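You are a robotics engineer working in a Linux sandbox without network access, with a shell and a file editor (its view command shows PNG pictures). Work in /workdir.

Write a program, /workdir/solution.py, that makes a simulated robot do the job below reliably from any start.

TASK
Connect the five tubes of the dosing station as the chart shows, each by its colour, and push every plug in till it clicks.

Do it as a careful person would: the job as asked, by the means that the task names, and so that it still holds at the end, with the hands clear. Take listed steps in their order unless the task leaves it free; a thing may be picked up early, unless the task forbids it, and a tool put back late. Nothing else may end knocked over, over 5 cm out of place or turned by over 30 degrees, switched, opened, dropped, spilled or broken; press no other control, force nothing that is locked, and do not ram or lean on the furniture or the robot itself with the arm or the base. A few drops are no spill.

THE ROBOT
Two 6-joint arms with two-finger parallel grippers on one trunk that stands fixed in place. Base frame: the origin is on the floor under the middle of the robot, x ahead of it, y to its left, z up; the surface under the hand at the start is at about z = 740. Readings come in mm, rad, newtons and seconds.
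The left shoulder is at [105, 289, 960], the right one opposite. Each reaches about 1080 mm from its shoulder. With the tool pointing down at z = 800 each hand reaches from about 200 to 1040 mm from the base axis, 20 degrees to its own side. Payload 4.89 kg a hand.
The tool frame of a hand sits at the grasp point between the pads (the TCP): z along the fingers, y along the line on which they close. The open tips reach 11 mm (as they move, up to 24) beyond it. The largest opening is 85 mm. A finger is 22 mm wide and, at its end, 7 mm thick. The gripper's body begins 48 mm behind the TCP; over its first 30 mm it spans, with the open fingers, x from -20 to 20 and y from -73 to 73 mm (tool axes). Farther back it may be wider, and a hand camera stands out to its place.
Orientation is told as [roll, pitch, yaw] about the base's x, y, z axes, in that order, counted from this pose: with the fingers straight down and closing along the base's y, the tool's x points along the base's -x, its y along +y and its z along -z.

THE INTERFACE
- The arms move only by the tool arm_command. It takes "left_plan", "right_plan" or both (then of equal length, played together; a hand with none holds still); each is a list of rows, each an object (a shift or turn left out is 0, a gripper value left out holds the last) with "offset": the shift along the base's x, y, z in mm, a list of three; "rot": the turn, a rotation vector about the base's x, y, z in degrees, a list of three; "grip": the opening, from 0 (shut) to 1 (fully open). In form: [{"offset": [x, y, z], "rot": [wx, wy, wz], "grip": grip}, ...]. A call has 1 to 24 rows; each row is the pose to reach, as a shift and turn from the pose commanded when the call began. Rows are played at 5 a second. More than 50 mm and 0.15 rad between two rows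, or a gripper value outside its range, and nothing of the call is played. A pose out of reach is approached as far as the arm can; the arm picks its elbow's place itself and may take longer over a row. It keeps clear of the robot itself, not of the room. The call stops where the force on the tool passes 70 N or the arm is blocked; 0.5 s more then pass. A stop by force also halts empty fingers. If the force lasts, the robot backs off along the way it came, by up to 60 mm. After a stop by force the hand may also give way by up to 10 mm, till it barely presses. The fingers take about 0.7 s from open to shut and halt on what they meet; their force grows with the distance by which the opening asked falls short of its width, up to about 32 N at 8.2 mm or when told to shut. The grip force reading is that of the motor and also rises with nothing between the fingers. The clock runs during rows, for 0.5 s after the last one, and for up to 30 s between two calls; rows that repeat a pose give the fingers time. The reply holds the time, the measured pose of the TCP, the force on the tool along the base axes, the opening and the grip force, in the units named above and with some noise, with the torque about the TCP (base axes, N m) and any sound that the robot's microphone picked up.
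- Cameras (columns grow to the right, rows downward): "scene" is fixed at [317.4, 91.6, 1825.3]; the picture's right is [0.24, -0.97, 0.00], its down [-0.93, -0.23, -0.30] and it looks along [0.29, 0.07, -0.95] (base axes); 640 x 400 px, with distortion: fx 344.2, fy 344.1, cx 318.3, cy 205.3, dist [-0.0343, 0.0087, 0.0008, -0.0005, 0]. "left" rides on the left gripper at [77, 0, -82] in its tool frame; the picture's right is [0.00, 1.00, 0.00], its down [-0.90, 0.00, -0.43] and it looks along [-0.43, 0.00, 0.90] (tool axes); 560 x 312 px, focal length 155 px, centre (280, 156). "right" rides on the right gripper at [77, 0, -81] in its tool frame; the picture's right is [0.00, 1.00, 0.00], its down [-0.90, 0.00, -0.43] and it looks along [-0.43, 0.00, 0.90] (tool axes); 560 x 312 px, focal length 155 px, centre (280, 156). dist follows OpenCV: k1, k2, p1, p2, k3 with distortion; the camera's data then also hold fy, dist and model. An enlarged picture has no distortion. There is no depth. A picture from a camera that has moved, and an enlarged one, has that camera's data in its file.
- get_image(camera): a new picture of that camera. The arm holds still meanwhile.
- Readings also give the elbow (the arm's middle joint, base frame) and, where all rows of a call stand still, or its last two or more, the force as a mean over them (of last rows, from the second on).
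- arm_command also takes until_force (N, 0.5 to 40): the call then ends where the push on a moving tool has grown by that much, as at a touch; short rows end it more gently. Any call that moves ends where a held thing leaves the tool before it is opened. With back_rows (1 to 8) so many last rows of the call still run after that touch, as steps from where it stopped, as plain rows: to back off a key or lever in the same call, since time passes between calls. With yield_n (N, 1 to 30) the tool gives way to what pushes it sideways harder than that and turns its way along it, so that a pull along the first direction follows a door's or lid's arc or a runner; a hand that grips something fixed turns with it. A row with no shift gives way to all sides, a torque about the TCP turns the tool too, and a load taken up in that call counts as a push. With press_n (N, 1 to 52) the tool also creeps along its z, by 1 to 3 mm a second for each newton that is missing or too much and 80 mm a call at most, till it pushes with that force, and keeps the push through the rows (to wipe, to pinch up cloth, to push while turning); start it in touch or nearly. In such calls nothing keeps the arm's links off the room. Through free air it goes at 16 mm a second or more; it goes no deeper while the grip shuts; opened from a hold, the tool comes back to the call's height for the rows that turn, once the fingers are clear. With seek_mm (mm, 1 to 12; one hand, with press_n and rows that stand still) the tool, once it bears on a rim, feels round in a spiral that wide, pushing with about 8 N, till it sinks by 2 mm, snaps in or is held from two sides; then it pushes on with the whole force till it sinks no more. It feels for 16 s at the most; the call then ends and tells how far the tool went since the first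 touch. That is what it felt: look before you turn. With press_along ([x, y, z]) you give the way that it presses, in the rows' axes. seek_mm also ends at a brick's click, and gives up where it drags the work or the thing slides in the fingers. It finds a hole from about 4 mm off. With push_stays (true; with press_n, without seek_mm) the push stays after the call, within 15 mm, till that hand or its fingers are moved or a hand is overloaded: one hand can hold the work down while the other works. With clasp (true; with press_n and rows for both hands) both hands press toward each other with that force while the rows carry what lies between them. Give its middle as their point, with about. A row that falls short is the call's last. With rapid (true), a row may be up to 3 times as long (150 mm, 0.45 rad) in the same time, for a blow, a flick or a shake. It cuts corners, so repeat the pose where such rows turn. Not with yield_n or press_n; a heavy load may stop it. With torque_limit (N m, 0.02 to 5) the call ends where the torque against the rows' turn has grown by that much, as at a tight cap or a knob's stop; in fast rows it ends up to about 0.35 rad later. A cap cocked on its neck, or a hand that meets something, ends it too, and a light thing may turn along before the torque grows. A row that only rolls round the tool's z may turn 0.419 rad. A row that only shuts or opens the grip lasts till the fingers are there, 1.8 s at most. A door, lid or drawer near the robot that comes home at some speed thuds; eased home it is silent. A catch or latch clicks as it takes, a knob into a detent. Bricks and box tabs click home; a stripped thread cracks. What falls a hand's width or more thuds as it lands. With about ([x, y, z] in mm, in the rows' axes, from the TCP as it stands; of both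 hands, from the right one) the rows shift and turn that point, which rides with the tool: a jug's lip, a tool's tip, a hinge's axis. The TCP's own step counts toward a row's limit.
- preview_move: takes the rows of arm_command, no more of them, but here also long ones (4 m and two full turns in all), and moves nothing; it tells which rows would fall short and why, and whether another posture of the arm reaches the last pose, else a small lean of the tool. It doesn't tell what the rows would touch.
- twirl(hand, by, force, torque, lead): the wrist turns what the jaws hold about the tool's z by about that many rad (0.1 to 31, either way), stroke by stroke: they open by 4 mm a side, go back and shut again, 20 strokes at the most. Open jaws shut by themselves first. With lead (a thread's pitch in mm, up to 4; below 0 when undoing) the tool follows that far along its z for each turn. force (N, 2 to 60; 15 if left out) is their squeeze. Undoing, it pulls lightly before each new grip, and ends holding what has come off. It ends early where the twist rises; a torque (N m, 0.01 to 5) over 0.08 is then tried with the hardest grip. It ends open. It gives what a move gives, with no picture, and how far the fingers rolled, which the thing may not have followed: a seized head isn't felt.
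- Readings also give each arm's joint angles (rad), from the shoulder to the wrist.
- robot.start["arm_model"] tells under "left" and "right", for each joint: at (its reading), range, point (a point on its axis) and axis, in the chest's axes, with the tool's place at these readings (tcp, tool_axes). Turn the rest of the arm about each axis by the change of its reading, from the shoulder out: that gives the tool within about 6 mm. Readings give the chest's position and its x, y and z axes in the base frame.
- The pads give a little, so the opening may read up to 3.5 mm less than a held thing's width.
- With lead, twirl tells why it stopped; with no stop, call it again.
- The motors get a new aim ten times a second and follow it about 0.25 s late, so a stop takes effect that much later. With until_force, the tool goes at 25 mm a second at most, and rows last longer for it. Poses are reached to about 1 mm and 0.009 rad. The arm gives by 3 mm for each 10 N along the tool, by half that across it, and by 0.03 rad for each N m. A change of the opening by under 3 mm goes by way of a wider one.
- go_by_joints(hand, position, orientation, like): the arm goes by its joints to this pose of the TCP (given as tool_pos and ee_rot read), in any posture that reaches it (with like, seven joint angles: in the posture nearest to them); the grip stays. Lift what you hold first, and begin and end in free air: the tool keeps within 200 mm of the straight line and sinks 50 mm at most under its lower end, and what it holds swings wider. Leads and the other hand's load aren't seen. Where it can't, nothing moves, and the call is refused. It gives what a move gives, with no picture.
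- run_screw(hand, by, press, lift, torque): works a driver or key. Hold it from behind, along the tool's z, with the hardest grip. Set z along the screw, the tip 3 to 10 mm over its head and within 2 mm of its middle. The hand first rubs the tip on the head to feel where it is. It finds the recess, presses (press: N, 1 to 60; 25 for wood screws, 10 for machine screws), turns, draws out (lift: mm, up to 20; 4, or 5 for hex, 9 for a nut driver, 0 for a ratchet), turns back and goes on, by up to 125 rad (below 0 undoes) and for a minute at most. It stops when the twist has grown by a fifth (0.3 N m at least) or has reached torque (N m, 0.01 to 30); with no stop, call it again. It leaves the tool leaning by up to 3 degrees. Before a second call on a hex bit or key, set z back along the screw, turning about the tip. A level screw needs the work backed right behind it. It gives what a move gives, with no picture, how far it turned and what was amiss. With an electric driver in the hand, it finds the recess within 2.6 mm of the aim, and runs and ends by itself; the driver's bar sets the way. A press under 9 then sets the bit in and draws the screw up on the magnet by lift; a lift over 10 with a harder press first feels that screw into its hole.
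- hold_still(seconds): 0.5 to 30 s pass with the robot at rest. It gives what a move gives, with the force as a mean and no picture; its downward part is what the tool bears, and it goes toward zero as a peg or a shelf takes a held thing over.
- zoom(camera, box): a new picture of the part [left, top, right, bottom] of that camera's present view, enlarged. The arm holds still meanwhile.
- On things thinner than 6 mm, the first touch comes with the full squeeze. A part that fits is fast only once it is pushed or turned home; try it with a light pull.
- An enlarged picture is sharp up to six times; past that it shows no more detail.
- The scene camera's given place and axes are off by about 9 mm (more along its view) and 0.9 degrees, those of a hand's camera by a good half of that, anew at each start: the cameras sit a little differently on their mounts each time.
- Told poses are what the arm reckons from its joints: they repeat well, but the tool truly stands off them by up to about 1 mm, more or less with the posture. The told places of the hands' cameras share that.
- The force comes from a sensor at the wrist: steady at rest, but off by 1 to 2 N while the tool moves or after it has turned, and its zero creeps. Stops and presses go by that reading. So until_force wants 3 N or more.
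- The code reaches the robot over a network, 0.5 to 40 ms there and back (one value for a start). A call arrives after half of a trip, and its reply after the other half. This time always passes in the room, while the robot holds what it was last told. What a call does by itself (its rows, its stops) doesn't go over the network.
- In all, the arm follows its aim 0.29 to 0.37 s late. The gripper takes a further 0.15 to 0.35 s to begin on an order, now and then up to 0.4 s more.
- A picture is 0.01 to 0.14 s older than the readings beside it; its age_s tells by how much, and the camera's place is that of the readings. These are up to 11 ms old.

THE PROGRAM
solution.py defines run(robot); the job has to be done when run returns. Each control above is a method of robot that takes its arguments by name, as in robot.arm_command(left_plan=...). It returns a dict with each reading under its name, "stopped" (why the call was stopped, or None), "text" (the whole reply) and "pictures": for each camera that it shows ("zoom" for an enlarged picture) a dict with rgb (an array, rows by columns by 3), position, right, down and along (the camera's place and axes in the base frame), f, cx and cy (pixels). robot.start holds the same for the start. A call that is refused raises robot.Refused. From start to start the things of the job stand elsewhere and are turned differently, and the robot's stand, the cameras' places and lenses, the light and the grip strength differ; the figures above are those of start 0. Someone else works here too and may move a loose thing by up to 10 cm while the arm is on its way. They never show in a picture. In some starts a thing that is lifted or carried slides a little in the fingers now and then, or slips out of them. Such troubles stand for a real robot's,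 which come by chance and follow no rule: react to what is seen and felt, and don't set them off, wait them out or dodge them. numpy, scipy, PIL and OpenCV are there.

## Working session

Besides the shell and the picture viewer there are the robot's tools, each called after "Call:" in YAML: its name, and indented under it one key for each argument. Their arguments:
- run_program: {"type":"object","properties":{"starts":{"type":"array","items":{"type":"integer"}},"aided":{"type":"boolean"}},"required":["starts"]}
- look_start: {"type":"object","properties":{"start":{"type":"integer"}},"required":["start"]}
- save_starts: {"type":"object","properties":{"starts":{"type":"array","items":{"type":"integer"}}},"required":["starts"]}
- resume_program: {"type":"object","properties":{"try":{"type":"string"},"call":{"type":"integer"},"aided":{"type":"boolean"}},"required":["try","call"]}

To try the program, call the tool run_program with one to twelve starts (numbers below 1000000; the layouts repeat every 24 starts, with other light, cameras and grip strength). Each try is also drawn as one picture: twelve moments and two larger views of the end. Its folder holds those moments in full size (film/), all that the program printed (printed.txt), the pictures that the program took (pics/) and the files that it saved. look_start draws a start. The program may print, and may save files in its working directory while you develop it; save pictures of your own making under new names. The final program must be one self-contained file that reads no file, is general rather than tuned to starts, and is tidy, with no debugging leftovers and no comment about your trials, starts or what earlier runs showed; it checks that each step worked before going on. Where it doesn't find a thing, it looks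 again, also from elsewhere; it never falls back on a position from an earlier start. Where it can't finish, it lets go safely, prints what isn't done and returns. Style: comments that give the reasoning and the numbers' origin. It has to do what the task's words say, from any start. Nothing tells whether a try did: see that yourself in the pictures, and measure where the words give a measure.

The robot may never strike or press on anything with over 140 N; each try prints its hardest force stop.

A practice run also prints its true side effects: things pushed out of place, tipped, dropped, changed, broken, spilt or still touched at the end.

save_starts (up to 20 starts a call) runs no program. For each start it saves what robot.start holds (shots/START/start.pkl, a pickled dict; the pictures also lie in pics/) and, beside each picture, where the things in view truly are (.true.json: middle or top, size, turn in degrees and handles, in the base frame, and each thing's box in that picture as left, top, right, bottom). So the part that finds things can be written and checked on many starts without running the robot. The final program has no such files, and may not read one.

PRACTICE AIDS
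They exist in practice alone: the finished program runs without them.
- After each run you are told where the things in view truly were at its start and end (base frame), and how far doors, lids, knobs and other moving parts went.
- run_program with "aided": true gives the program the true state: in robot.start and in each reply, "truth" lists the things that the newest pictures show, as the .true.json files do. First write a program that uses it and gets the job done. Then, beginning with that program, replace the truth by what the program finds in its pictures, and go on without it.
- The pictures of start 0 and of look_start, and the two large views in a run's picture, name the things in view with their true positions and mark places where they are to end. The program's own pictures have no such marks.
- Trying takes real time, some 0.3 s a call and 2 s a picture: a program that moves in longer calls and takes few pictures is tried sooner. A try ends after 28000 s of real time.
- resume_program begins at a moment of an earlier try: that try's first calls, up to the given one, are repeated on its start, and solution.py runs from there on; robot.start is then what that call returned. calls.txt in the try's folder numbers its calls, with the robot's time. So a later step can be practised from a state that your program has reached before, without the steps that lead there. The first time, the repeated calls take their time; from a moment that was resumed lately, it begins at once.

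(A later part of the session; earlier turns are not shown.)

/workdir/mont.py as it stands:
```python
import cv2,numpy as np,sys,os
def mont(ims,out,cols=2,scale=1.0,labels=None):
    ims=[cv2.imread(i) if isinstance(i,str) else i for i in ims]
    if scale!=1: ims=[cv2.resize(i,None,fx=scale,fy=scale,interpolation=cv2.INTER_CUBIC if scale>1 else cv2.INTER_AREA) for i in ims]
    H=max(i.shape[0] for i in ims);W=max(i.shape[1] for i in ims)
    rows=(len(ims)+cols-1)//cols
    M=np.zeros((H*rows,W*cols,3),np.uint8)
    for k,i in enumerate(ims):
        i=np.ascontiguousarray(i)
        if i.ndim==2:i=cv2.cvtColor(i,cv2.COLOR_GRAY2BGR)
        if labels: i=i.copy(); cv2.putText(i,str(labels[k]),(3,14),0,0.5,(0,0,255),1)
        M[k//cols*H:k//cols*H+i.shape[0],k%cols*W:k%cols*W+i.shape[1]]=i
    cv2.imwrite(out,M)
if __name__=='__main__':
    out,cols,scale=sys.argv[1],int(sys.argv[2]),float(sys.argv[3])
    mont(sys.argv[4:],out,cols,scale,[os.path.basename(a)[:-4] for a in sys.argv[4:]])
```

```bash
cd /workdir && cat src/30_table.py src/32_survey.py
```

```text
def ramp(values, low, high):
    return np.clip((values - low) / (high - low), 0, 1)


def colour_shares(relative):
    """How blue, white and yellow each pixel is, from its colour divided by the table's.

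    Dividing takes out the camera's cast and brightness. Against the table, the log of blue over
    red is about 1.1 for blue tubes and -1.7 for yellow ones; white ones are 1.5 times as bright.
    """
    q = np.log(np.maximum(relative, 0.02))
    blueness = q[..., 2] - q[..., 0]
    return np.stack([ramp(blueness, 0.25, 0.7), ramp(np.minimum(q[..., 0], q[..., 2]), 0.08, 0.3),
                     ramp(-blueness, 0.5, 1.1)], -1).astype(np.float32)


@dataclass(eq=False)
class Plug:
    colour: int
    middle: np.ndarray
    yaw: float
    pitch: float = 0.0
    roll: float = 0.0
    score: float = 0.0
    socket: str = None      # set for a plug that is seated

    @property
    def axis(self):
        return heading(self.yaw, self.pitch)

    @property
    def axes(self):
        return Rotation.from_euler('ZYX', [self.yaw, -self.pitch, self.roll], degrees=True).as_matrix()

    def at(self, along):
        return self.middle + self.axis * along

    def moved(self, turn, shift):
        yaw, dip, roll = Rotation.from_matrix(turn @ self.axes).as_euler('ZYX', degrees=True)
        return replace(self, middle=turn @ self.middle + shift, yaw=yaw, pitch=-dip, roll=roll)


@dataclass(eq=False)
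class Tube:
    """A tube's middle line in steps of TRACE_STEP from its first plug; the last may be unseen."""
    colour: int
    path: np.ndarray
    plugs: list
    cost: float
    cover: float = 0.0      # about how many other tubes lie across it
    lead: float = np.inf    # how much less it costs than giving its first plug another partner

    @property
    def anchor(self):
        """The last plug, if it is seated."""
        return self.plugs[1] if self.plugs[1] and self.plugs[1].socket else None

    def reversed(self):
        return replace(self, path=self.path[::-1], plugs=self.plugs[::-1])

    def spheres(self):
        """Rows of middle and radius that fill the tube and its plugs."""
        parts = ((-21, 5), (-9, BODY_R), (0, BODY_R), (9, BODY_R), (21, 3.5), (27, 3.5))
        return np.array([[*point, TUBE_R] for point in self.path]
                        + [[*plug.at(along), r] for plug in self.plugs if plug for along, r in parts])


class TableMap:
    """The table from above at 1 mm a cell, from pictures taken at one place."""

    def __init__(self, views, station):
        self.eye = views[0]
        self.seated = [station.seated_plug(socket) for socket in station.seated]
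        self.origin = np.array([station.front - 20, station.right - 10, PLUG_Z])
        rows, columns = int(station.face - station.front + 80), int(station.left - station.right + 20)
        points = grid(self.origin, [1, 0, 0], [0, 1, 0], rows, columns)
        self.bare = station.on_table(self.eye.at_height(points, TABLE_Z), 3).astype(np.uint8)
        for corners in station.box_corners():
            hull = cv2.convexHull(np.round(self.cell(corners)[:, ::-1]).astype(np.int32))
            cv2.fillConvexPoly(self.bare, hull, 0)
        total, weights = np.zeros((rows, columns, 3), np.float32), np.zeros((rows, columns), np.float32)
        for view in views:
            seen = view.sees(points, 1) & view.before_fingers(points)
            weight = cv2.distanceTransform(np.pad(seen, 1).astype(np.uint8), cv2.DIST_L2, 3)[1:-1, 1:-1] ** 2
            total += (view.sample(points) + 8) * weight[..., None]
            weights += weight
        self.known = (self.bare > 0) & (weights > 0)
        self.relative = total / np.maximum(weights, 1e-6)[..., None]
        self.relative /= np.median(self.relative[self.known], 0)
        self.relative[~self.known] = 1
        self.relative /= self.shading()[..., None]
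        self.shares = colour_shares(self.relative) * self.known[..., None]
        self.filled = cv2.GaussianBlur(self.shares.max(2), (0, 0), 0.8) > 0.5

    def shading(self):
        """The table's own brightness from place to place; tubes are too thin to change a median."""
        small = self.relative[::4, ::4, 1].copy()
        nearest = ndimage.distance_transform_edt(~self.known[::4, ::4], return_distances=False, return_indices=True)
        small = cv2.GaussianBlur(ndimage.median_filter(small[tuple(nearest)], 25, mode='reflect'), (0, 0), 3)
        return cv2.resize(np.clip(small, 0.75, 1.4), self.known.shape[::-1])

    def cell(self, points):
        return (self.eye.at_height(points, PLUG_Z) - self.origin)[..., :2]

    def read(self, layer, points, outside=0):
        cells = np.moveaxis(self.cell(points), -1, 0)
        return ndimage.map_coordinates(np.asarray(layer, np.float32), cells, order=1, cval=outside)

    def find_plugs(self, colour):
        """Loose plugs of a colour: a filled oblong with a tube at one end and none at the other."""
        own = self.shares[..., colour]
        # Where another colour lies on top, this one may well be beneath.
        maybe = np.maximum(own, 0.75 * np.delete(self.shares, colour, 2).max(2))
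        along, across = np.mgrid[-36:37, -16:17].reshape(2, -1)
        side = np.abs(across)
        parts = {'body': (np.abs(along) <= 13) & (side <= 7),
                 'boot': (along <= -17) & (side <= np.where(along < -26, 1, 3)),
                 'front': (along >= 20) & (along <= 28) & (side <= 8),
                 'shoulders': (along <= -21) & (along >= -28) & (side >= 7) & (side <= 9),
                 'left': (np.abs(along) <= 14) & (across >= 13),
                 'right': (np.abs(along) <= 14) & (across <= -13)}

        def rate(poses):
            cos, sin = np.cos(np.radians(poses[:, 2:])), np.sin(np.radians(poses[:, 2:]))
            rows, columns = poses[:, :1] + along * cos - across * sin, poses[:, 1:2] + along * sin + across * cos
            is_own, may_be = (cv2.remap(layer, columns.astype(np.float32), rows.astype(np.float32), cv2.INTER_LINEAR)
                              for layer in (own, maybe))
            mean = {name: is_own[:, part].mean(1) for name, part in parts.items()}
            body = 0.7 * may_be[:, parts['body']].mean(1) + 0.3 * mean['body']
            return (2 * body - 1 + 0.4 * (may_be[:, parts['boot']].mean(1) - 1) - 0.7 * mean['front']
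                    - 0.3 * mean['shoulders'] - 0.2 * (mean['left'] + mean['right']))

        found = []
        coarse = np.array(list(itertools.product(range(-9, 10, 3), range(-9, 10, 3), range(0, 360, 15))), float)
        fine = np.array(list(itertools.product((-1, 0, 1), (-1, 0, 1), (-3, 0, 3))), float)
        # Blurred like this, a plug comes to 0.9 and a single tube to 0.45.
        for cell in peaks(cv2.GaussianBlur(own, (0, 0), 5), 13, 0.52, 24):
            poses = coarse + [*cell, 0]
            for scale in (1.5, 1.5, 1, 1, 0.5, 0.5, 0):
                scores = rate(poses)
                poses = poses[np.argmax(scores)] + fine * scale
            found.append(Plug(colour, self.origin + [*poses[0, :2], 0], wrap(poses[0, 2]), score=scores.max()))
        plugs = []
        for plug in sorted(found, key=lambda p: -p.score):
            known = [p for p in plugs + self.seated if p.colour == colour]
            if plug.score > 0.35 and all(norm(self.cell(plug.middle) - self.cell(p.middle)) > (24 if p.socket else 15)
                                         for p in known):
                plugs.append(plug)
        return plugs

    def ridge(self, colour, known_tubes):
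        """1 on the middle line of a new tube of this colour, less where one may be hidden."""
        own, other = (cv2.GaussianBlur(layer, (0, 0), 1.8)
                      for layer in (self.shares[..., colour], np.delete(self.shares, colour, 2).max(2)))
        ridge = np.where(self.known, np.clip(own / 0.9 + 0.6 * other, 0, 1), 0.3)
        return np.where(self.drawn(known_tubes, 0), np.minimum(ridge, 0.5), ridge).astype(np.float32)

    def drawn(self, tubes, margin):
        """The cells that these tubes cover."""
        cells = np.zeros(self.known.shape, np.uint8)
        for tube in tubes:
            lines = [(tube.path, TUBE_R)]
            for plug in filter(None, tube.plugs):
                lines += [([plug.at(-BOOT_END), plug.at(NOZZLE_END)], 4), ([plug.at(-10), plug.at(10)], BODY_R)]
            for points, r in lines:
                line = np.round(self.cell(points)[:, ::-1]).astype(np.int32)
                cv2.polylines(cells, [line], False, 1, round(2 * (r + margin)))
        return cells > 0

    def trace(self, start, ends, ridge):
        """Follows the tube from a plug by a beam search over smooth lines.

        Gives the best Tube to each of the other plugs that a line reaches, by its index, and under
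        None the best one that ends unseen.
        """
        turns = np.radians([-16, -9, -4, 0, 4, 9, 16])
        offsets = np.array(list(itertools.product((-2, 0, 2), np.radians([-10, 0, 10]))))
        place = start.at(-BOOT_END) + offsets[:, :1] * heading(start.yaw + 90)
        course, cost = np.radians(start.yaw + 180) + offsets[:, 1], 0.1 * np.count_nonzero(offsets, 1)
        history, best = [(place, None)], {}
        is_loop = start.socket and start not in ends

        def offer(key, total, index):
            if key not in best or total < best[key][0]:
                best[key] = total, len(history) - 1, index

        for step in range(1, int((TUBE_LENGTH + 50) / TRACE_STEP)):
            length = step * TRACE_STEP
            parent = np.repeat(np.arange(len(cost)), len(turns))
            turn = np.tile(turns, len(cost))
            course = course[parent] + turn
            place = place[parent] + TRACE_STEP * np.stack([np.cos(course), np.sin(course), 0 * course], 1)
            # From a socket the tube sinks to the table over about 240 mm; a finished one stays in the air.
            sunk = ramp(min(length, TUBE_LENGTH - length) if is_loop else length, 0, 240 if start.socket else 40)
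            place[:, 2] = start.middle[2] + (TABLE_Z + TUBE_R + 1 - start.middle[2]) * sunk ** 2 * (3 - 2 * sunk)
            cost = cost[parent] + 2 * (1 - self.read(ridge, place, 0.3)) + 0.5 * (turn / turns[-1]) ** 2
            order = np.argsort(cost)
            order = order[cost[order] < cost[order[0]] + 30]
            bins = (np.round(place[order, 0] / 2.5) * 1e7 + np.round(place[order, 1] / 2.5) * 1e3
                    + np.round(course[order] % (2 * np.pi) / 0.12))
            keep = order[np.sort(np.unique(bins, return_index=True)[1])[:3000]]
            place, course, cost = place[keep], course[keep], cost[keep]
            history.append((place, parent[keep]))
            # The tubes' known length tells the right pairing where two of a colour cross.
            misfit = ((length - TUBE_LENGTH) / 12) ** 2
            for key, end in enumerate(ends):
                gap = np.linalg.norm((place - end.at(-BOOT_END))[:, :2], axis=1)
                near = np.flatnonzero((gap < 6) & (np.cos(course - np.radians(end.yaw)) > 0.75))
                if end is not start and (is_loop or not end.socket) and len(near):
                    total = cost[near] + 0.2 * gap[near] + misfit
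                    offer(key, total.min(), near[np.argmin(total)])
            if length <= TUBE_LENGTH:
                # A line may end early where it leaves what is seen, as over the table's edge.
                rest = (TUBE_LENGTH - length) / TRACE_STEP
                unseen = (self.read(self.known, place) < 0.5) & (length > 60)
                total = cost + rest * np.where(unseen, 0.4, 1.2)
                offer(None, total.min(), np.argmin(total))
        tubes = {}
        for key, (total, step, index) in best.items():
            path = []
            for places, parents in history[step::-1]:
                path.append(places[index])
                index = None if parents is None else parents[index]
            tubes[key] = Tube(start.colour, np.array(path[::-1]), [start, None if key is None else ends[key]], total)
        return tubes

    def find_tubes(self, colour, count, seated, loops):
        """The likeliest set of so many tubes of a colour; seated are the plugs of half-done ones."""
        ends = seated + self.find_plugs(colour)[:2 * count + 2]
        ridge = self.ridge(colour, loops)
        options = []
        for first, start in enumerate(ends):
            for last, tube in self.trace(start, ends, ridge).items():
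                doubt = sum(30 if plug is None else 25 * (1 - plug.score) for plug in tube.plugs)
                options.append((tube.cost + doubt, {first, last} - {None}, tube))
        sets = []
        for number in range(count + 1):
            for chosen in itertools.combinations(options, number):
                used = [index for _, indices, _ in chosen for index in indices]
                if len(used) == len(set(used)) and set(range(len(seated))) <= set(used):
                    # Two lines along one tube would explain it twice.
                    twice = sum(share_of_path(a[2], b[2]) for a, b in itertools.combinations(chosen, 2))
                    total = sum(option[0] for option in chosen) + 90 * (count - number) + 80 * twice
                    sets.append((total, [option[2] for option in chosen]))
        least, best = min(sets, key=lambda pair: pair[0])
        for tube in best:
            tube.lead = min((total - least for total, tubes in sets
                             if all(set(other.plugs) != set(tube.plugs) for other in tubes)), default=np.inf)
        # A line without an end is apt to stray onto another tube, so it is traced again with those known.
        whole = [tube for tube in best if tube.plugs[1]]
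        ridge = self.ridge(colour, loops + whole)
        return whole + [self.trace(tube.plugs[0], tube.plugs[:1], ridge)[None] for tube in best if not tube.plugs[1]]

    def count_cover(self, tubes):
        """Notes for each tube how many others lie on it; for equal colours that can't be seen."""
        for tube in tubes:
            line = np.vstack([[plug.at(u) for u in (-20, -10, 0, 10)] for plug in tube.plugs if plug] + [tube.path])
            for colour in COLOURS:
                if colour != tube.colour:
                    hidden = self.read(self.shares[..., colour] - self.shares[..., tube.colour], line)
                    tube.cover += float(hidden.max() > 0.6)
            tube.cover += sum(0.5 for other in tubes if other is not tube and other.colour == tube.colour
                              and gaps_between(tube.path, other.path).min() < 4.5)


def gaps_between(points, others):
    """Each point's distance in plan from the nearest of the others."""
    return np.linalg.norm(points[:, None, :2] - others[None, :, :2], axis=2).min(1)


def share_of_path(tube, other):
    return max(np.mean(gaps_between(a.path, b.path) < 3) for a, b in ((tube, other), (other, tube)))
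class Survey:
    """The tubes that are still to connect, the finished loops, and all that is in the fingers' way."""

    def __init__(self, views, station):
        self.table = table = TableMap(views, station)
        self.tubes, self.loops = [], []
        for colour in COLOURS:
            loops = []
            for link in station.links(colour, 2):
                first, last = map(station.seated_plug, link)
                traced = table.trace(first, [last], table.ridge(colour, loops))
                loops += [traced[0]] if 0 in traced else []
            anchors = [station.seated_plug(socket) for link in station.links(colour, 1)
                       for socket in station.seated.intersection(link)]
            count = len(anchors) + len(station.links(colour, 0))
            self.tubes += table.find_tubes(colour, count, anchors, loops) if count else []
            self.loops += loops
        table.count_cover(self.tubes)
        unexplained = ndimage.binary_opening(table.filled & ~table.drawn(self.tubes + self.loops, 3), np.ones((3, 3)))
        cells = 3 * np.argwhere(unexplained[::3, ::3])
        self.clutter = np.column_stack([table.origin[:2] + cells, np.tile([PLUG_Z, 1.5], (len(cells), 1))])

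    def obstacles(self, tube):
        """Spheres that fill everything but this tube; each tube's end may come first."""
        others = [other for other in self.tubes + self.loops if set(other.plugs) != set(tube.plugs)]
        return np.vstack([self.clutter] + [other.spheres() for other in others])

    def doubtful(self):
        """The sockets that should hold a plug, but from which no tube is seen to come."""
        table = self.table
        return [plug.socket for plug in table.seated
                if table.read(table.ridge(plug.colour, []), [plug.at(-u) for u in range(20, 45, 3)]).mean() < 0.4]
```

```bash
cd /workdir && cat src/40_hand.py src/25_station.py src/50_setup.py
```

```text
class Trouble(Exception):
    """A step didn't work; what was done so far stands."""


def hand_spheres(opening):
    """Middles and radii of spheres that fill the gripper, its camera and the wrist behind it."""
    half = opening / 2
    one_side = [(5, half + 2, 18, 6), (-5, half + 2, 18, 6), (0, half + 9, -2, 11), (0, half + 15, -20, 14),
                (0, half / 2 + 34, -46, 16), (0, 53, -72, 18)]
    spheres = np.array(one_side + [(x, -y, z, r) for x, y, z, r in one_side] + [
        (0, 0, -100, 42), (0, 0, -140, 42), (0, 0, -190, 42), (0, 0, -WRIST_BACK, 58),
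        (-43, 0, -98, 18), (-43, 0, -116, 18), (77, 0, -95, 26)], float)
    return spheres[:, :3], spheres[:, 3]


class Hand:
    """One arm with its gripper and camera."""

    def __init__(self, robot, name):
        self.robot, self.name = robot, name
        self.side = 1 if name == 'left' else -1
        self.fix = np.zeros(6)
        self.held = None        # the plug between the fingers, in the tool's axes
        self.note(robot.start)

    def note(self, reply):
        self.tcp = np.array(reply[self.name + '_tool_pos'], float)
        turn = Rotation.from_euler('xyz', reply[self.name + '_ee_rot'])
        self.tool = turn.as_matrix() @ TOOL_DOWN
        yaw, roll, lean = turn.as_euler('ZXY', degrees=True)
        self.pose = self.unwound(np.array([*self.tcp, yaw, -lean, roll]))
        self.force = np.array(reply[self.name + '_ft_force'], float)
        self.opening = float(reply[self.name + '_opening'])

    def hold(self, plug):
        self.held = plug.moved(self.tool.T, -self.tool.T @ self.tcp)

    def plug(self):
        return self.held.moved(self.tool, self.tcp)

    def arm(self, poses):
        """The direction of the arm's plane, and the joint at the forearm's end with its cap."""
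        along_tool = tool_axes(poses)[..., 2]
        wrist = poses[..., :3] - WRIST_BACK * along_tool
        x, y, _ = np.moveaxis(wrist - ARM_BASE * [1, self.side, 1], -1, 0)
        plane = np.arctan2(y, x) + self.side * np.arcsin(WRIST_ASIDE / np.maximum(np.hypot(x, y), WRIST_ASIDE))
        normal = np.stack([-np.sin(plane), np.cos(plane), 0 * plane], -1)
        joint = wrist - WRIST_LINK * unit(np.cross(along_tool, normal))
        return np.degrees(plane), joint + self.side * WRIST_ASIDE * normal, joint + self.side * 147 * normal

    def unwound(self, poses):
        """The same poses with their yaw counted the way that the wrist can turn."""
        poses = np.array(poses, float)
        plane = self.arm(poses)[0]
        poses[..., 3] = plane + wrap(poses[..., 3] - plane)
        return poses

    def reaches(self, poses):
        plane, joint, _ = self.arm(poses)
        return (norm(joint - ARM_BASE * [1, self.side, 1]) < ARM_REACH) & (np.abs(poses[..., 3] - plane) < WRIST_TURN)

    def clearance(self, poses, opening, station, with_plug=False):
        """How far hand and wrist stay from the units and the wall; -100 where out of reach."""
        poses = np.atleast_2d(poses)
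        middles, radii = hand_spheres(opening)
        if with_plug and self.held:
            middles, radii = np.vstack([middles, self.held.at(NOZZLE_END - 4)]), np.append(radii, 4)
        points = poses[:, None, :3] + np.einsum('nij,kj->nki', tool_axes(poses), middles)
        cap = self.arm(poses)[2]
        room = (station.distance(np.concatenate([points, cap[:, None]], 1)) - [*radii, 40]).min(1)
        return np.where(self.reaches(poses), room, -100)

    def command(self, rows, **options):
        try:
            reply = self.robot.arm_command(**{self.name + '_plan': rows}, **options)
        except self.robot.Refused as why:
            raise Trouble('a move was refused: %s' % why) from why
        self.note(reply)
        log('    %s %d rows' % (self.name, len(rows)), options, 't', reply['t'], self.pose.round(1), 'F', self.force, 'w', self.opening, reply['stopped'] or '', reply.get('heard') or '')  #DBG
        return reply

    def follow(self, poses, opening=None, step=45.0, **options):
        """Goes through the poses on straight lines. Gives why it stopped, or None."""
        # A row may be 50 mm and 8.6 degrees long; the rest is for the arm's lag at a call's end.
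        steps = ahead = in_steps([self.pose, *poses], step, 7.5)
        while len(ahead):
            if norm(ahead[0, :3] - self.tcp) > 50:
                return 'fell short'
            turns = Rotation.from_matrix(tool_axes(ahead[:24]) @ self.tool.T).as_rotvec(degrees=True)
            if 'until_force' in options:
                # The force reading drifts by up to 0.08 N a degree as the hand turns; each call starts afresh.
                turns = turns[:max(np.sum(np.maximum.accumulate(norm(turns)) < 40), 1)]
            rows = [{'offset': (pose[:3] - self.tcp).tolist(), 'rot': turn.tolist(),
                     **({} if opening is None else {'grip': opening / FULL_OPENING})}
                    for pose, turn in zip(ahead, turns)]
            stopped, ahead = self.command(rows, **options)['stopped'], ahead[len(rows):]
            if stopped:
                return stopped
        miss = np.abs(self.pose - steps[-1])
        return 'fell short' if miss[:3].max() > 8 or miss[3:].max() > 4 else None

    def push(self, way, step, **options):
        """Shifts the aim in rows of about step mm, whatever the arm has given under load."""
        count = int(np.clip(np.ceil(np.linalg.norm(way) / step), 1, 24))
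        return self.command([{'offset': (np.asarray(way) * (k + 1) / count).tolist()} for k in range(count)], **options)

    def grip(self, opening):
        self.command([{'grip': opening / FULL_OPENING}] * 2)

    def look(self, point, times):
        """A picture enlarged so many times about a point in space."""
        place, axes = camera_pose(self.tcp, self.tool, self.fix)
        x, y, depth = (point - place) @ axes
        half = CAMERA_SIZE / 2 / times
        middle = np.clip(CAMERA_SIZE / 2 + CAMERA_F * np.array([x, y]) / max(depth, 1), half, CAMERA_SIZE - half)
        return self.zoom([*(middle - half), *(middle + half)])

    def zoom(self, box):
        picture = self.robot.zoom(camera=self.name, box=[float(edge) for edge in box])['pictures']['zoom']
        return View(picture, self.tcp, self.fix)

    def route(self, goal, opening, station, lowest, fits=None):
        """Poses that lead to the goal clear of the units and the wall, crossing no lower than lowest.

        The hand rises, backs away as far as need be, turns on its way and comes down again. fits
        may tell how many mm a line of poses has to spare in some other respect.
        """
        if not self.reaches(goal):
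            raise Trouble(f'the {self.name} hand does not reach that far')
        ends = [self.pose, goal]
        needed = min(10.0, self.clearance(ends, opening, station, True).min() - 1)
        heights = [max(lowest - pose[2], 0) * UP for pose in ends]
        detours = [np.array(d, float) for d in itertools.product((0, -40, -100), (0, -50, -130), (0, 60, 200))]
        options = sorted(itertools.product(detours, repeat=2), key=lambda pair: np.linalg.norm(pair, axis=1).sum())
        best = None
        for pair in options:
            # At the top the hand stands right over the start and the goal, lest it sweep the table.
            over = [shifted(pose, height) for pose, height in zip(ends, heights)]
            poses = [over[0], shifted(over[0], pair[0]), shifted(over[1], pair[1]), over[1], goal]
            line = in_steps([self.pose, *poses], 15, 8)
            spare = self.clearance(line, opening, station, True).min() - needed
            if fits:
                spare = min(spare, fits(line))
            if best is None or spare > best[0]:
                best = spare, poses
            if spare >= 0:
                break
        if best[0] + needed < min(needed, 0) - 3:
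            raise Trouble('no free way for the %s hand' % self.name)
        poses = [self.pose, *best[1]]
        return [b for a, b in zip(poses, poses[1:]) if np.abs(b - a).max() > 0.01] or [goal]

    def travel(self, goal, station, opening=None):
        """Takes the empty hand to a pose; on the way its tips stay 60 mm over the seated plugs."""
        widest = max(self.opening, opening or 0)
        poses = self.route(self.unwound(goal), widest, station, SOCKET_Z + 70 + FINGER_TIP)
        if self.follow(poses, opening):
            raise Trouble('the %s hand was stopped on its way' % self.name)
@dataclass
class Unit:
    """A can, a pump or the feed unit. All stand loose; place is the middle of the sockets' face."""
    name: str
    kind: str
    width: float
    height: float
    sockets: dict
    place: np.ndarray
    yaw: float = 0.0
    is_lost: bool = False           # a socket wasn't where it should be
    is_rechecked: bool = False      # it was looked for again since the last push at it

    @property
    def axes(self):
        return np.array([heading(self.yaw), heading(self.yaw + 90), UP]).T

    def point(self, back, left, z):
        return self.place + self.axes @ [back, left, z - SOCKET_Z]

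    def boxes(self):
        """Middle and half size of the boxes that it fills; all units are 160 mm deep."""
        front = BLOCK if self.kind == 'can' else 0.0
        boxes = [(self.point((front + 160) / 2, 0, TABLE_Z + self.height / 2),
                  np.array([160 - front, self.width, self.height]) / 2)]
        if self.kind == 'can':
            boxes.append((self.point(BLOCK / 2, 0, SOCKET_Z), np.array([BLOCK / 2, BLOCK_HALF, BLOCK_HALF])))
        return boxes


class Station:
    """The units, the table's edges and the wall that runs along the table's left edge."""

    def __init__(self, middle):
        self.units = {name: Unit(name, kind, width, height, sockets, np.array([middle[0], middle[1] + left, SOCKET_Z]))
                      for name, kind, left, width, height, sockets in UNITS}
        self.seated = set()     # the sockets that hold their plug
        self.locate_table()

    def locate_table(self):
        """The row stands across the table, before a rail that lets no unit stand farther back."""
        self.face = max(part.place[0] for part in self.units.values())
        middle = np.median([self.units[name].place[1] - left for name, _, left, *_ in UNITS])
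        self.front, self.left, self.right = self.face - TABLE_FRONT, middle + TABLE_LEFT, middle - TABLE_RIGHT

    def unit_of(self, socket):
        return self.units[socket.rsplit(' ', 1)[0]]

    def hole(self, socket):
        name, port = socket.rsplit(' ', 1)
        return self.units[name].point(0, self.units[name].sockets[port], SOCKET_Z)

    def seated_plug(self, socket):
        colour = next(link[0] for link in CHART if socket in link)
        yaw = self.unit_of(socket).yaw
        return Plug(colour, self.hole(socket) - heading(yaw) * BODY_HALF, yaw, score=1.0, socket=socket)

    def links(self, colour, plugged):
        """The chart's pairs of sockets of this colour of which so many hold their plug."""
        return [link[1:] for link in CHART if link[0] == colour and len(self.seated.intersection(link)) == plugged]

    def on_table(self, points, margin):
        x, y = points[..., 0], points[..., 1]
        return ((x > self.front + margin) & (x < self.face + 70)
                & (y > self.right + margin) & (y < self.left - margin))

    def box_corners(self):
        signs = np.array(list(itertools.product((-1, 1), repeat=3)))
        return [middle + signs * (half + 1.5) @ unit.axes.T
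                for unit in self.units.values() for middle, half in unit.boxes()]

    def distance(self, points):
        """Each point's distance from the nearest unit or from the wall, below 0 inside them."""
        nearest = self.left + WALL_GAP - points[..., 1]
        for unit in self.units.values():
            for middle, half in unit.boxes():
                over = np.abs((points - middle) @ unit.axes) - half
                nearest = np.minimum(nearest, np.linalg.norm(np.maximum(over, 0), axis=-1) + np.minimum(over.max(-1), 0))
        return nearest


def find_pump_rings(view):
    """The middle of the row of sockets from the blue and the yellow ring on the pumps, or None."""
    step = 3.0
    points = grid([view.place[0] + 100, view.place[1] - 550, RING_Z], [step, 0, 0], [0, step, 0], 180, 370)
    colours = view.sample(points) + 8
    seen = view.sees(points, 1)
    shares = colour_shares(colours / np.median(colours[seen], 0)) * seen[..., None]
    y, x = np.mgrid[-16:17, -16:17] * step
    r, quarter = np.hypot(x, y), (x > 0) * 2 + (y > 0)

    def rings(layer):
        def mean_over(mask):
            return cv2.filter2D(layer, -1, (mask / mask.sum()).astype(np.float32))
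        score = np.min([mean_over((np.abs(r - RING_R) < 5) & (quarter == k)) for k in range(4)], 0) - mean_over(r < 15)
        return [(score[at], points[at]) for at in peaks(score, 11, 0.12, 4)]

    apart = UNITS[1][2] - UNITS[4][2]
    pairs = [(a[0] + b[0], a[1], b[1]) for a in rings(shares[..., BLUE]) for b in rings(shares[..., YELLOW])
             if abs(a[1][1] - b[1][1] - apart) < 50 and abs(a[1][0] - b[1][0]) < 120]
    if not pairs:
        return None
    _, blue, yellow = max(pairs, key=lambda pair: pair[0])
    log('rings', pairs)  #DBG
    # A unit can stand forward of the rail behind the row but not beyond it.
    return np.array([max(blue[0], yellow[0]) - RING_BACK, (blue[1] + yellow[1]) / 2])


def can_yaw(can, views):
    """The turn at which the edges of a can's socket block and of its foot fit the pictures best."""
    top, foot, half = SOCKET_Z + BLOCK_HALF, TABLE_Z + 3, BLOCK_HALF
    edges = [((1.5, -12, top - 0.5), (1.5, 12, top - 0.5), 1.5), ((BLOCK, -12, top), (BLOCK, 12, top), 2),
             ((5, half - 0.5, top), (36, half - 0.5, top), 1), ((5, 0.5 - half, top), (36, 0.5 - half, top), 1),
             ((BLOCK + 2, -36, foot), (BLOCK + 2, 36, foot), 4)]
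    yaws = np.arange(-30, 30.1, 0.5)
    votes = np.zeros(len(yaws))
    for view in views:
        colours = np.log(view.rgb + 12)
        for start, end, slack in edges:
            strength = []
            for yaw in yaws:
                a, b = (replace(can, yaw=yaw).point(*p) for p in (start, end))
                normal = unit(np.cross(b - a, a - view.place))
                strip = view.sample(grid(a - normal * (slack + 0.6), normal * 0.3, (b - a) / 23,
                                         int(2 * (slack + 0.6) / 0.3) + 1, 24), colours)
                # The median along the edge is deaf to a tube that crosses it.
                strength.append(np.linalg.norm(np.median(strip[3:] - strip[:-3], 1), axis=1).max())
            votes += np.array(strength) / (max(strength) + 0.15)
    return float(yaws[np.argmax(ndimage.gaussian_filter1d(votes, 2))])
def locate_station(hand):
    """Looks for the pumps' rings from high above the table, from one place after the other."""
    for x, y, tilt in ((450, 180, 25), (380, 180, 25), (450, 60, 25), (450, 260, 30), (520, 150, 15)):
        hand.follow([pose_with(CAMERA_PLACE, [x, y, 1250], 0, tilt)], opening=0)
        middle = find_pump_rings(hand.look(hand.tcp + hand.tool @ [-30, 0, 300], 2))
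        if middle is not None:
            return Station(middle)
    raise Trouble('the station was not found')


def find_sockets(view, unit, offsets):
    """Where a unit's holes at these offsets are, if it stands near its supposed place; else None."""
    for forward in (0, 20, -20, 40, -40, 60, 80, 100):
        middle = unit.point(-forward, offsets.mean(), SOCKET_Z)
        seen = find_holes(view, middle, unit.yaw, np.ptp(offsets) / 2 + 35, 9)
        # All holes are at one height, which tells how far off each is.
        holes = sorted((view.at_height(hole, SOCKET_Z) for hole in seen), key=lambda hole: -hole[1])
        rows = [row for row in map(np.array, itertools.combinations(holes, len(offsets)))
                if np.all(np.abs(norm(np.diff(row, axis=0)) + np.diff(offsets)) < 9)]
        if rows:
            return min(rows, key=lambda row: norm(row.mean(0) - middle))
    return None


def views_of(hand, point, station):
    """Pictures of a point on the sockets' face from one side after the other, as a tube may hide it."""
    for eye, yaw, tilt in (((-200, 0, 110), 0, 30), ((-150, -50, 130), 20, 20), ((-150, 50, 130), -20, 20),
                           ((-240, 0, 90), 0, 40)):
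        poses = pose_with(CAMERA_PLACE, point + eye, yaw, tilt, np.array([0, 10, 20, 30]))
        free = poses[hand.clearance(poses, FULL_OPENING, station) > 25]
        if len(free):
            hand.travel(free[0], station, FULL_OPENING)
            yield hand.look(point, 3.5)


def scan_unit(hand, unit, station):
    """Finds a unit's place and turn by its free sockets."""
    offsets = np.array([left for port, left in unit.sockets.items() if f'{unit.name} {port}' not in station.seated])
    for view in views_of(hand, unit.place, station):
        holes = find_sockets(view, unit, offsets)
        if holes is not None:
            if len(holes) > 1:
                unit.yaw = angle_of(holes[0] - holes[-1]) - 90
            unit.place = holes.mean(0) - offsets.mean() * heading(unit.yaw + 90)
            if unit.kind == 'can':
                unit.yaw = can_yaw(unit, [view])
            log('scan', unit.name, unit.place.round(1), round(unit.yaw, 1))  #DBG
            return
    raise Trouble(f'the sockets of the {unit.name} were not found')


def is_empty(hand, socket, station):
    """Whether the hole of a socket is to be seen."""
    hole, yaw = station.hole(socket), station.unit_of(socket).yaw
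    return any(find_holes(view, hole, yaw, 8, 5) for view in itertools.islice(views_of(hand, hole, station), 2))


def calibrate(hand, station):
    """Finds the error of the camera's mount from the feed unit's holes, seen from six sides."""
    feed = station.units['FEED']
    scan_unit(hand, feed, station)
    offsets, sightings = np.array(list(feed.sockets.values())), []
    for eye, *angles in (((-230, 0, 110), 0, 35, 0), ((-190, -50, 130), 45, 25, 0), ((-190, 0, 170), 0, 5, 0),
                         ((-190, 50, 130), -45, 25, 0), ((-170, 0, 110), 0, 30, 25), ((-170, 0, 110), 0, 30, -25),
                         ((-200, -30, 120), 25, 25, 15), ((-200, 30, 120), -25, 25, -15)):
        if len(sightings) < 6:
            hand.travel(pose_with(CAMERA_PLACE, feed.place + eye, *angles), station)
            view = hand.look(feed.place, 3)
            holes = find_sockets(view, feed, offsets)
            if holes is not None:
                sightings.append((view, view.project(holes)))

    def misses(x):
        # The unknowns: the mount's turn and shift, the feed unit's place and turn.
        holes = x[6:9] + np.outer(offsets, heading(x[9] + 90))
        terms = []
        for view, pixels in sightings:
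            view.correct(x[:6])
            terms.append(((view.project(holes) - pixels) * np.linalg.norm(x[6:9] - view.place) / view.f).ravel())
        # A sighting is good to 0.4 mm; the mount is off by about 0.01 rad and 4 mm, as given.
        return np.concatenate([np.concatenate(terms) / 0.4, x[:3] / 0.01, x[3:6] / 4, [(x[8] - SOCKET_Z) / 0.7]])

    if len(sightings) >= 4:
        fit = least_squares(misses, [0] * 6 + [*feed.place, feed.yaw], x_scale='jac', loss='soft_l1', f_scale=2)
        log('calibrated', hand.name, len(sightings), np.degrees(fit.x[:3]).round(2), fit.x[3:].round(2), 'miss', np.median(np.abs(fit.fun)).round(2), np.abs(fit.fun).max().round(2))  #DBG
        if np.median(np.abs(fit.fun)) < 1:
            hand.fix = fit.x[:6]
            feed.place, feed.yaw = np.array([*fit.x[6:8], SOCKET_Z]), fit.x[9]
            return
    raise Trouble('the %s camera could not be calibrated' % hand.name)
```

```bash
cd /workdir && cat src/20_holes.py src/35_fit.py; cat an.py maps.py t_plan.py build.py dbg.py; ls runs | tail -15
```

```text
def find_holes(view, near, yaw, across, along):
    """Socket holes seen within so many mm (sideways, up and down) of a point on a face.

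    A socket is a black disc in a lighter ring. Gives each one's middle on the face's plane.
    """
    step, rim = 0.5, 11
    side = heading(yaw + 90)
    rows, columns = int(2 * (along + rim) / step), int(2 * (across + rim) / step)
    points = grid(near - UP * (along + rim) - side * (across + rim), UP * step, side * step, rows, columns)
    # The hole may mirror a coloured plug, but stays black in the colour that the plug lacks.
    grey = np.log(view.rgb.min(2) + 12)
    face = view.sample(points, grey)
    y, x = np.mgrid[-20:21, -20:21] * step
    r, sector = np.hypot(x, y), ((np.arctan2(y, x) / np.pi + 1) * 4).astype(int) % 8

    def mean_over(mask):
        return cv2.filter2D(face, -1, (mask / mask.sum()).astype(np.float32))

    score = np.min([mean_over((r > 4.5) & (r < 9) & (sector == k)) for k in range(8)], 0) - mean_over(r < 3)
    score[~view.sees(points, 4)] = 0
    edge = int(rim / step)
    score = np.pad(score[edge:-edge, edge:-edge], edge)
    holes = [fit_hole(view, grey, points[at], side) for at in peaks(score, 13, 0.1, 12)]
    return [hole for hole in holes if hole is not None]


def fit_hole(view, grey, middle, side):
    """Fits a circle to the black disc's edge; None if it is no round disc of a socket's size."""
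    angles = np.linspace(0, 2 * np.pi, 36, endpoint=False)
    spokes = np.stack([np.cos(angles), np.sin(angles)], 1)
    radii = np.arange(1.5, 6.0, 0.125)
    plane = np.array([side, UP])
    for _ in range(3):
        profile = view.sample(middle + (spokes @ plane)[:, None] * radii[:, None], grey)
        index, _ = peak_index(ndimage.gaussian_filter1d(profile, 2, axis=1, order=1, mode='nearest'))
        found = radii[0] + 0.125 * index
        terms = np.column_stack([spokes, np.ones(len(angles))])
        weight = np.ones(len(angles))
        for _ in range(4):
            fit = np.linalg.lstsq(terms * weight[:, None], found * weight, rcond=None)[0]
            miss = np.abs(found - terms @ fit)
            weight = 1 / np.sqrt(1 + (miss / 0.2) ** 2)
        middle = middle + fit[:2] @ plane
    inside = profile[:, radii < fit[2] - 1.2]
    is_dark = inside.size > 0 and np.exp(inside.mean()) - 12 < 70
    if is_dark and abs(fit[2] / HOLE_R - 1) < 0.25 and np.percentile(miss, 80) < 0.35:
        return middle
    return None
def plug_outline(plug, view):
    """Marks on the visible edges of a plug's body, in the plug's axes.

    Gives each mark's place, its edge's direction, whether that borders on the background, and the
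    part it is on: -1 for the rear, 0 for the sides, 1 for the front.
    """
    eye = plug.axes.T @ (view.place - plug.middle)
    corners = np.radians(np.arange(7) * 60.0)
    ring = BODY_R * np.stack([np.zeros(7), np.cos(corners), np.sin(corners)], 1)
    normals = unit(ring[:-1] + ring[1:])
    faces = normals @ eye > BODY_R * 0.866 + 0.06 * np.linalg.norm(eye)
    marks = []
    for k in range(6):
        if faces[k] or faces[k - 1]:
            marks += [(ring[k] + [u, 0, 0], [1.0, 0, 0], faces[k] != faces[k - 1], 0) for u in (-11, -5.5, 0, 5.5, 11)]
        for end in (-1, 1):
            cap = end * eye[0] > BODY_HALF + 0.06 * np.linalg.norm(eye)
            if faces[k] or cap:
                edge = ring[k + 1] - ring[k]
                marks += [(ring[k] + edge * part + [end * BODY_HALF, 0, 0], edge / BODY_R, faces[k] != cap, end)
                          for part in (0.2, 0.5, 0.8)]
    points, directions, outer, parts = (np.array(column) for column in zip(*marks))
    # The boot hides some of the outline or lies right behind it.
    boot = np.array([[-u, 0, 0] for u in np.arange(BODY_HALF, BOOT_END + 12, 2)])
    off_ray = np.linalg.norm(np.cross(boot[None] - eye, unit(points - eye)[:, None]), axis=2)
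    keep = ~outer | (off_ray > np.linspace(7.2, 4.2, len(boot))).all(1)
    return points[keep], directions[keep], outer[keep], parts[keep]


def fit_plug(prior, sigmas, changes, reaches, views, station):
    """Fits the body's edges to the pictures, from several starts; the best fit is returned.

    sigmas tell how far the prior may be off: along, to the left, up, in yaw, pitch and roll.
    changes hold, by these six places, the values to start from. Each round seeks edges within its
    reach: beyond 2 mm the colour's outline, else any sharp edge. The score is the share of the
    edges that were found where they should be.
    """
    layers = []
    for view in views:
        relative = view.relative(station)
        layers.append((colour_shares(relative)[..., prior.colour].copy(), np.sqrt(relative)))
    sigmas, frame = np.array(sigmas, float), prior.axes

    def placed(x):
        turn = Rotation.from_euler('ZYX', [x[3], -x[4], x[5]], degrees=True).as_matrix()
        return prior.middle + frame @ x[:3], frame @ turn

    def edges_near(plug, view, share, colours, reach):
        local, directions, outer, parts = plug_outline(plug, view)
        points, directions = plug.middle + local @ plug.axes.T, directions @ plug.axes.T
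        normals = unit(np.cross(directions, points - view.place))
        normals *= np.sign(np.sum(normals * (points - plug.middle), 1))[:, None]
        steps, pitch = np.linspace(-reach - 1.5, reach + 1.5, 41, retstep=True)
        lines = [points[:, None] + directions[:, None] * shift + normals[:, None] * steps[:, None]
                 for shift in (-1, 0, 1)]
        if reach > 2:
            values = -np.mean([view.sample(line, share) for line in lines], 0)
            slope = ndimage.gaussian_filter1d(values, 0.6 / pitch, axis=1, order=1, mode='nearest') * outer[:, None]
        else:
            values = np.mean([view.sample(line, colours) for line in lines], 0)
            slope = ndimage.gaussian_filter1d(values, 0.3 / pitch, axis=1, order=1, mode='nearest')
            slope = 2 * np.linalg.norm(slope, axis=2)
        # An edge is a peak of the slope; a shadow's soft border is steep all along.
        slope = (slope - np.median(slope, 1, keepdims=True)) / pitch
        is_peak = slope == ndimage.maximum_filter1d(slope, 3, axis=1)
        chosen = np.argmax(np.clip(slope, 0, 0.8) * is_peak * np.exp(-0.5 * (steps / reach) ** 2), 1)
        index, height = peak_index(np.where(np.abs(np.arange(41) - chosen[:, None]) <= 1, slope, -9))
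        strength = ramp(height, 0.04, 0.3) * view.sees(points, 3) * (np.abs(index - 20) < 18)
        return local, normals, points + normals * (steps[0] + index * pitch)[:, None], strength, parts

    def misses(x, local, normals, seen):
        middle, axes = placed(x)
        return np.sum((middle + local @ axes.T - seen) * normals, 1)

    best = None
    for x in np.array(list(itertools.product(*(changes.get(k, [0]) for k in range(6)))), float):
        for reach in reaches:
            plug = Plug(prior.colour, x[:3], *x[3:]).moved(frame, prior.middle)
            found = [edges_near(plug, view, *layer, reach) for view, layer in zip(views, layers)]
            *marks, strength, parts = map(np.concatenate, zip(*found))
            miss = misses(x, *marks)
            slopes = np.stack([misses(x + 0.1 * e, *marks) - miss for e in np.eye(6)], 1) / 0.1
            step = np.zeros(6)
            for scale in (1.0, 0.5, 0.25):
                # Neighbouring marks err together, so each counts as if it were good to 0.5 mm.
                weight = strength / (1 + ((miss + slopes @ step) / (scale * reach)) ** 2) / 0.5 ** 2
                step = np.linalg.solve(slopes.T * weight @ slopes + np.diag(sigmas ** -2),
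                                       -slopes.T * weight @ miss - x * sigmas ** -2)
            x = x + step
        plug = Plug(prior.colour, x[:3], *x[3:]).moved(frame, prior.middle)
        # The rear half is the part that the fingers don't shade.
        top = plug.middle + grid([-14, -3, 0], [2, 0, 0], [0, 2, 0], 8, 4) @ frame.T + UP * 8
        filled = np.mean([view.sample(top, layer[0]).mean() for view, layer in zip(views, layers)])
        agreed = strength * (np.abs(misses(x, *marks)) < 0.35)
        plug.score = float(np.mean([agreed[parts == part].mean() for part in set(parts)]) * min(1, filled / 0.5))
        merit = plug.score - 0.015 * np.sum((x / sigmas) ** 2)
        if best is None or merit > best[0]:
            best = merit, plug
    return best[1]
import sys,re,glob,numpy as np
np.set_printoptions(suppress=True,precision=2,linewidth=170)
A={k:[] for k in('far','near','held1','held2','hole1','hole2','w','room')}
for d in sorted(glob.glob('runs/%s_start*'%sys.argv[1]),key=lambda d:int(d.split('start')[1])):
    out=[];k=h=o=0
    for l in open(d+'/log.txt'):
        t=l.split()[0] if l.split() else ''
        if ' SEAT ' in l: m=re.search(r'SEAT (\w)\w+ (.*) Plug',l); out.append(m[1]+':'+''.join(w[0] for w in m[2].split())); k=h=o=0
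        elif 'CLINGS' in l: out.append('CLINGS')
        elif ' SHIFT ' in l: out.append('<shift %s>'%l.split()[2])
        elif 'TROUBLE' in l: out.append('[!%s %s]'%(t,l.split('TROUBLE')[1].strip()[:34]))
        elif 'seek_mm' in l: out.append('(seek %s)'%t)
        elif 'doubtful' in l and '[]' not in l: out.append('(?%s %s)'%(t,l.split('doubtful')[1].strip()))
        elif ' seen ' in l: A['far' if k==0 else 'near'].append(float(re.search(r'score=([\d.]+)',l)[1])); k+=1
        elif ' held ' in l: A['held1' if h==0 else 'held2'].append(float(re.search(r'score=([\d.]+)',l)[1])); h+=1
        elif 'hole off' in l: A['hole1' if o==0 else 'hole2'].append(np.linalg.norm(np.array(re.search(r'\[(.*)\]',l)[1].split(),float))); o+=1
        elif ' room ' in l: A['room'].append(float(l.split()[-1]))
        elif 'rows' in l and re.search('thud|crack|fell|left the|blocked|slip',l): out.append('{%s %s}'%(t,l.split(' w ')[1].strip()[:60]))
    print(d[5:],' '.join(out))
for k,v in A.items():
    if v: print(k,len(v),np.percentile(v,[0,2,10,50,90,100]))
import sys,glob
from mont import mont
F=[]
for a in sys.argv[2:]:
    s,*r=a.split(':'); G=sorted(glob.glob('runs/%s_start%s/*_map.jpg'%(sys.argv[1],s)))
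    F+=G[int(r[0]):int(r[1])] if r else G
mont(F,'v/a.png',3,0.55,[f.split('start')[1][:-8] for f in F])
from ld import *
from mont import mont
import time,sys
class R:
    start={k+'_'+n:v for k in('left','right') for n,v in dict(tool_pos=[500,0,1100],ee_rot=[0,0,0],ft_force=[0,0,0],opening=85).items()}
ims=[]
for f in sys.argv[1:]:
    D=undump(f); st,V=D[:2]
    if not hasattr(st,'seated'): st.seated=set(D[2]) if len(D)==3 else set()
    st.locate_table()
    S=Survey(V,st); H=Hand(R,'left'),Hand(R,'right'); P=Planner(S,st,H,H[0]); marks=[]; out=[]
    for c,tube,sock in P.tasks():
        g=P.grip(tube,sock,[])
        if g[1]: marks.append(finger_marks(g[1][1],25)); out.append('%d+%d%s'%(c,g[0],g[1][0].name[0]))
        else:
            t=time.time(); s=P.shift(tube,sock,[]); out.append('%d S%.0f(%.0fs)'%(c,s.cost if s else -1,time.time()-t))
            if s: marks+=[np.vstack([finger_marks(s.pose,s.opening),finger_marks(s.way[-1],1)])]
    print(f[5:-11],*out,sep=', ')
    ims.append(draw_map(S,marks))
mont(ims,'v/a.png',2,0.75)
import glob,sys,re
final='final' in sys.argv
parts=[open(f).read().rstrip('\n') for f in sorted(glob.glob('/workdir/src/*.py'))]
if not final: parts.insert(1,open('/workdir/dbg_run.py').read()+'\n\n'+open('/workdir/dbg.py').read())
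parts+=[open(a).read() for a in sys.argv[1:] if a.endswith('.py')]
s='\n\n\n'.join(parts)+'\n'
if final: s=''.join(l for l in s.splitlines(True) if not l.rstrip().endswith('#DBG'))
compile(s,'solution.py','exec'); open('/workdir/solution.py','w').write(s); print(len(s.splitlines()),'lines')
def draw_map(survey, marks=()):
    m, tubes = survey.table, survey.tubes + survey.loops
    im = np.clip(m.relative * 110, 0, 255).astype(np.uint8)[:, :, ::-1].copy()
    def px(p): return np.round(m.cell(np.asarray(p, float))[..., ::-1]).astype(np.int32)
    for t in tubes:
        cv2.polylines(im, [px(t.path)], False, (0, 0, 255), 1)
        for p in t.plugs:
            if p: cv2.arrowedLine(im, tuple(map(int, px(p.at(-15)))), tuple(map(int, px(p.at(30)))), (0, 255, 0) if not p.socket else (255, 0, 255), 1, tipLength=0.2)
    for p in survey.clutter:
        cv2.circle(im, tuple(map(int, px(p[:3]))), 1, (255, 0, 255), -1)
    for a in marks:
        cv2.polylines(im, [px(a)], False, (255, 255, 0), 1)
    return im[::-1, ::-1].copy()


def draw_fit(view, plug, holes=()):
    im = view.rgb.astype(np.uint8)[:, :, ::-1].copy()
    if plug is not None:
        pts, _, outer, _ = plug_outline(plug, view)
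        for p, o in zip(view.project(plug.middle + pts @ plug.axes.T), outer):
            cv2.circle(im, tuple(map(int, np.round(p))), 1, (0, 0, 255) if o else (0, 255, 0), -1)
        cv2.drawMarker(im, tuple(map(int, np.round(view.project(plug.at(NOZZLE_END))))), (255, 0, 255), cv2.MARKER_CROSS, 8)
    for h in holes:
        cv2.drawMarker(im, tuple(map(int, np.round(view.project(h)))), (0, 255, 255), cv2.MARKER_TILTED_CROSS, 8)
    return im


def finger_marks(pose, opening):
    h = opening / 2 + FINGER_THICK
    return np.array([pose[:3] + tool_axes(pose) @ [x, y, FINGER_TIP] for x, y in ((-11, -h), (-11, h), (11, h), (25, 0), (11, -h), (-11, -h))])
013_start143
014_start140
015_start140
016_start147
016_start151
016_start152
016_start153
016_start155
016_start160
016_start161
016_start162
016_start164
016_start165
016_start166
016_start167
```

```bash
cd /workdir && python an.py 016 && python maps.py 016 167:0:12
```

```text
016_start147 r:GcO <shift 146> CLINGS r:GpI <shift 77> l:DcO <shift 35> l:DpI l:FG l:GpO l:FD l:DpO l:WcO l:FR
016_start151 r:GcO <shift 115> <shift 73> <shift 351> CLINGS <shift 87> r:GpI l:DpO l:FD l:DcO l:DpI l:WcO l:FR <shift 46> l:GpO <shift 125> l:FG
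016_start152 r:GcO <shift 327> CLINGS <shift 348> <shift 160> CLINGS r:GpI l:FD l:DpO l:DcO l:DpI l:FR l:WcO l:GpO l:FG
016_start153 r:GcO r:GpI (seek 341) l:DcO <shift 102> l:DpI (seek 646) l:FD <shift 98> l:DpO l:GpO (seek 941) l:FG l:WcO l:FR
016_start155 l:DcO <shift 85> l:DpI r:GcO r:GpI l:FD <shift 291> <shift 98> CLINGS <shift 116> CLINGS <shift 150> CLINGS <shift 162> CLINGS <shift 158> l:GpO l:FG l:WcO (seek 1588) l:FR r:DpO
016_start160 <shift 119> <shift 96> l:FR (seek 400) l:WcO r:GcO r:GpI r:GpO <shift 214> <shift 120> r:FG l:FD l:DpO l:DcO <shift 107> [!1389 the tube caught on something or sl] <shift 92> l:DpI
016_start161 l:FR l:WcO l:GpO <shift 99> l:FG l:DcO l:DpI r:GcO r:GpI <shift 96> l:DpO <shift 122> [!1161 the tube caught on something or sl] <shift 119> l:FD
016_start162 l:DcO l:DpI (seek 331) l:GpO l:FG r:GcO (seek 647) l:GpI l:DpO <shift 61> l:FD <shift 175> l:FR l:WcO
016_start164 r:GcO r:GpI l:DcO <shift 301> CLINGS l:GpO l:FG l:FR l:WcO (seek 905) <shift 297> l:DpI <shift 45> l:FD (seek 1213) <shift 97> l:DpO
016_start165 l:GpO l:FG l:DcO l:DpI <shift 98> l:DpO l:FD r:GcO r:GpI l:WcO l:FR
016_start166 r:GcO <shift 236> CLINGS <shift 24> l:GpI l:FD l:DpO l:DcO <shift 137> <shift 65> l:DpI l:FG l:GpO (seek 1141) <shift 70> l:WcO <shift 70> l:FR
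016_start167 l:DcO <shift 36> l:DpI r:GcO l:DpO l:FD l:FR l:WcO (seek 884) <shift 175> <shift 84> r:GpI r:GpO [!1183 the tube caught on something or sl] r:FG <shift 200> (?1378 ['FEED GUM', 'WATER can OUT'] loops [6, 9, 89, 10])
far 120 [0.39 0.64 0.79 0.92 0.97 1.  ]
near 120 [0.47 0.74 0.8  0.92 0.97 1.  ]
held1 119 [0.52 0.62 0.67 0.76 0.83 0.87]
held2 119 [0.44 0.58 0.66 0.78 0.83 0.86]
hole1 119 [0.02 0.04 0.09 0.45 1.03 2.93]
hole2 119 [0.04 0.07 0.12 0.31 0.64 1.38]
room 358 [ 6.21  6.53  6.98  7.86  8.63 10.64]
```

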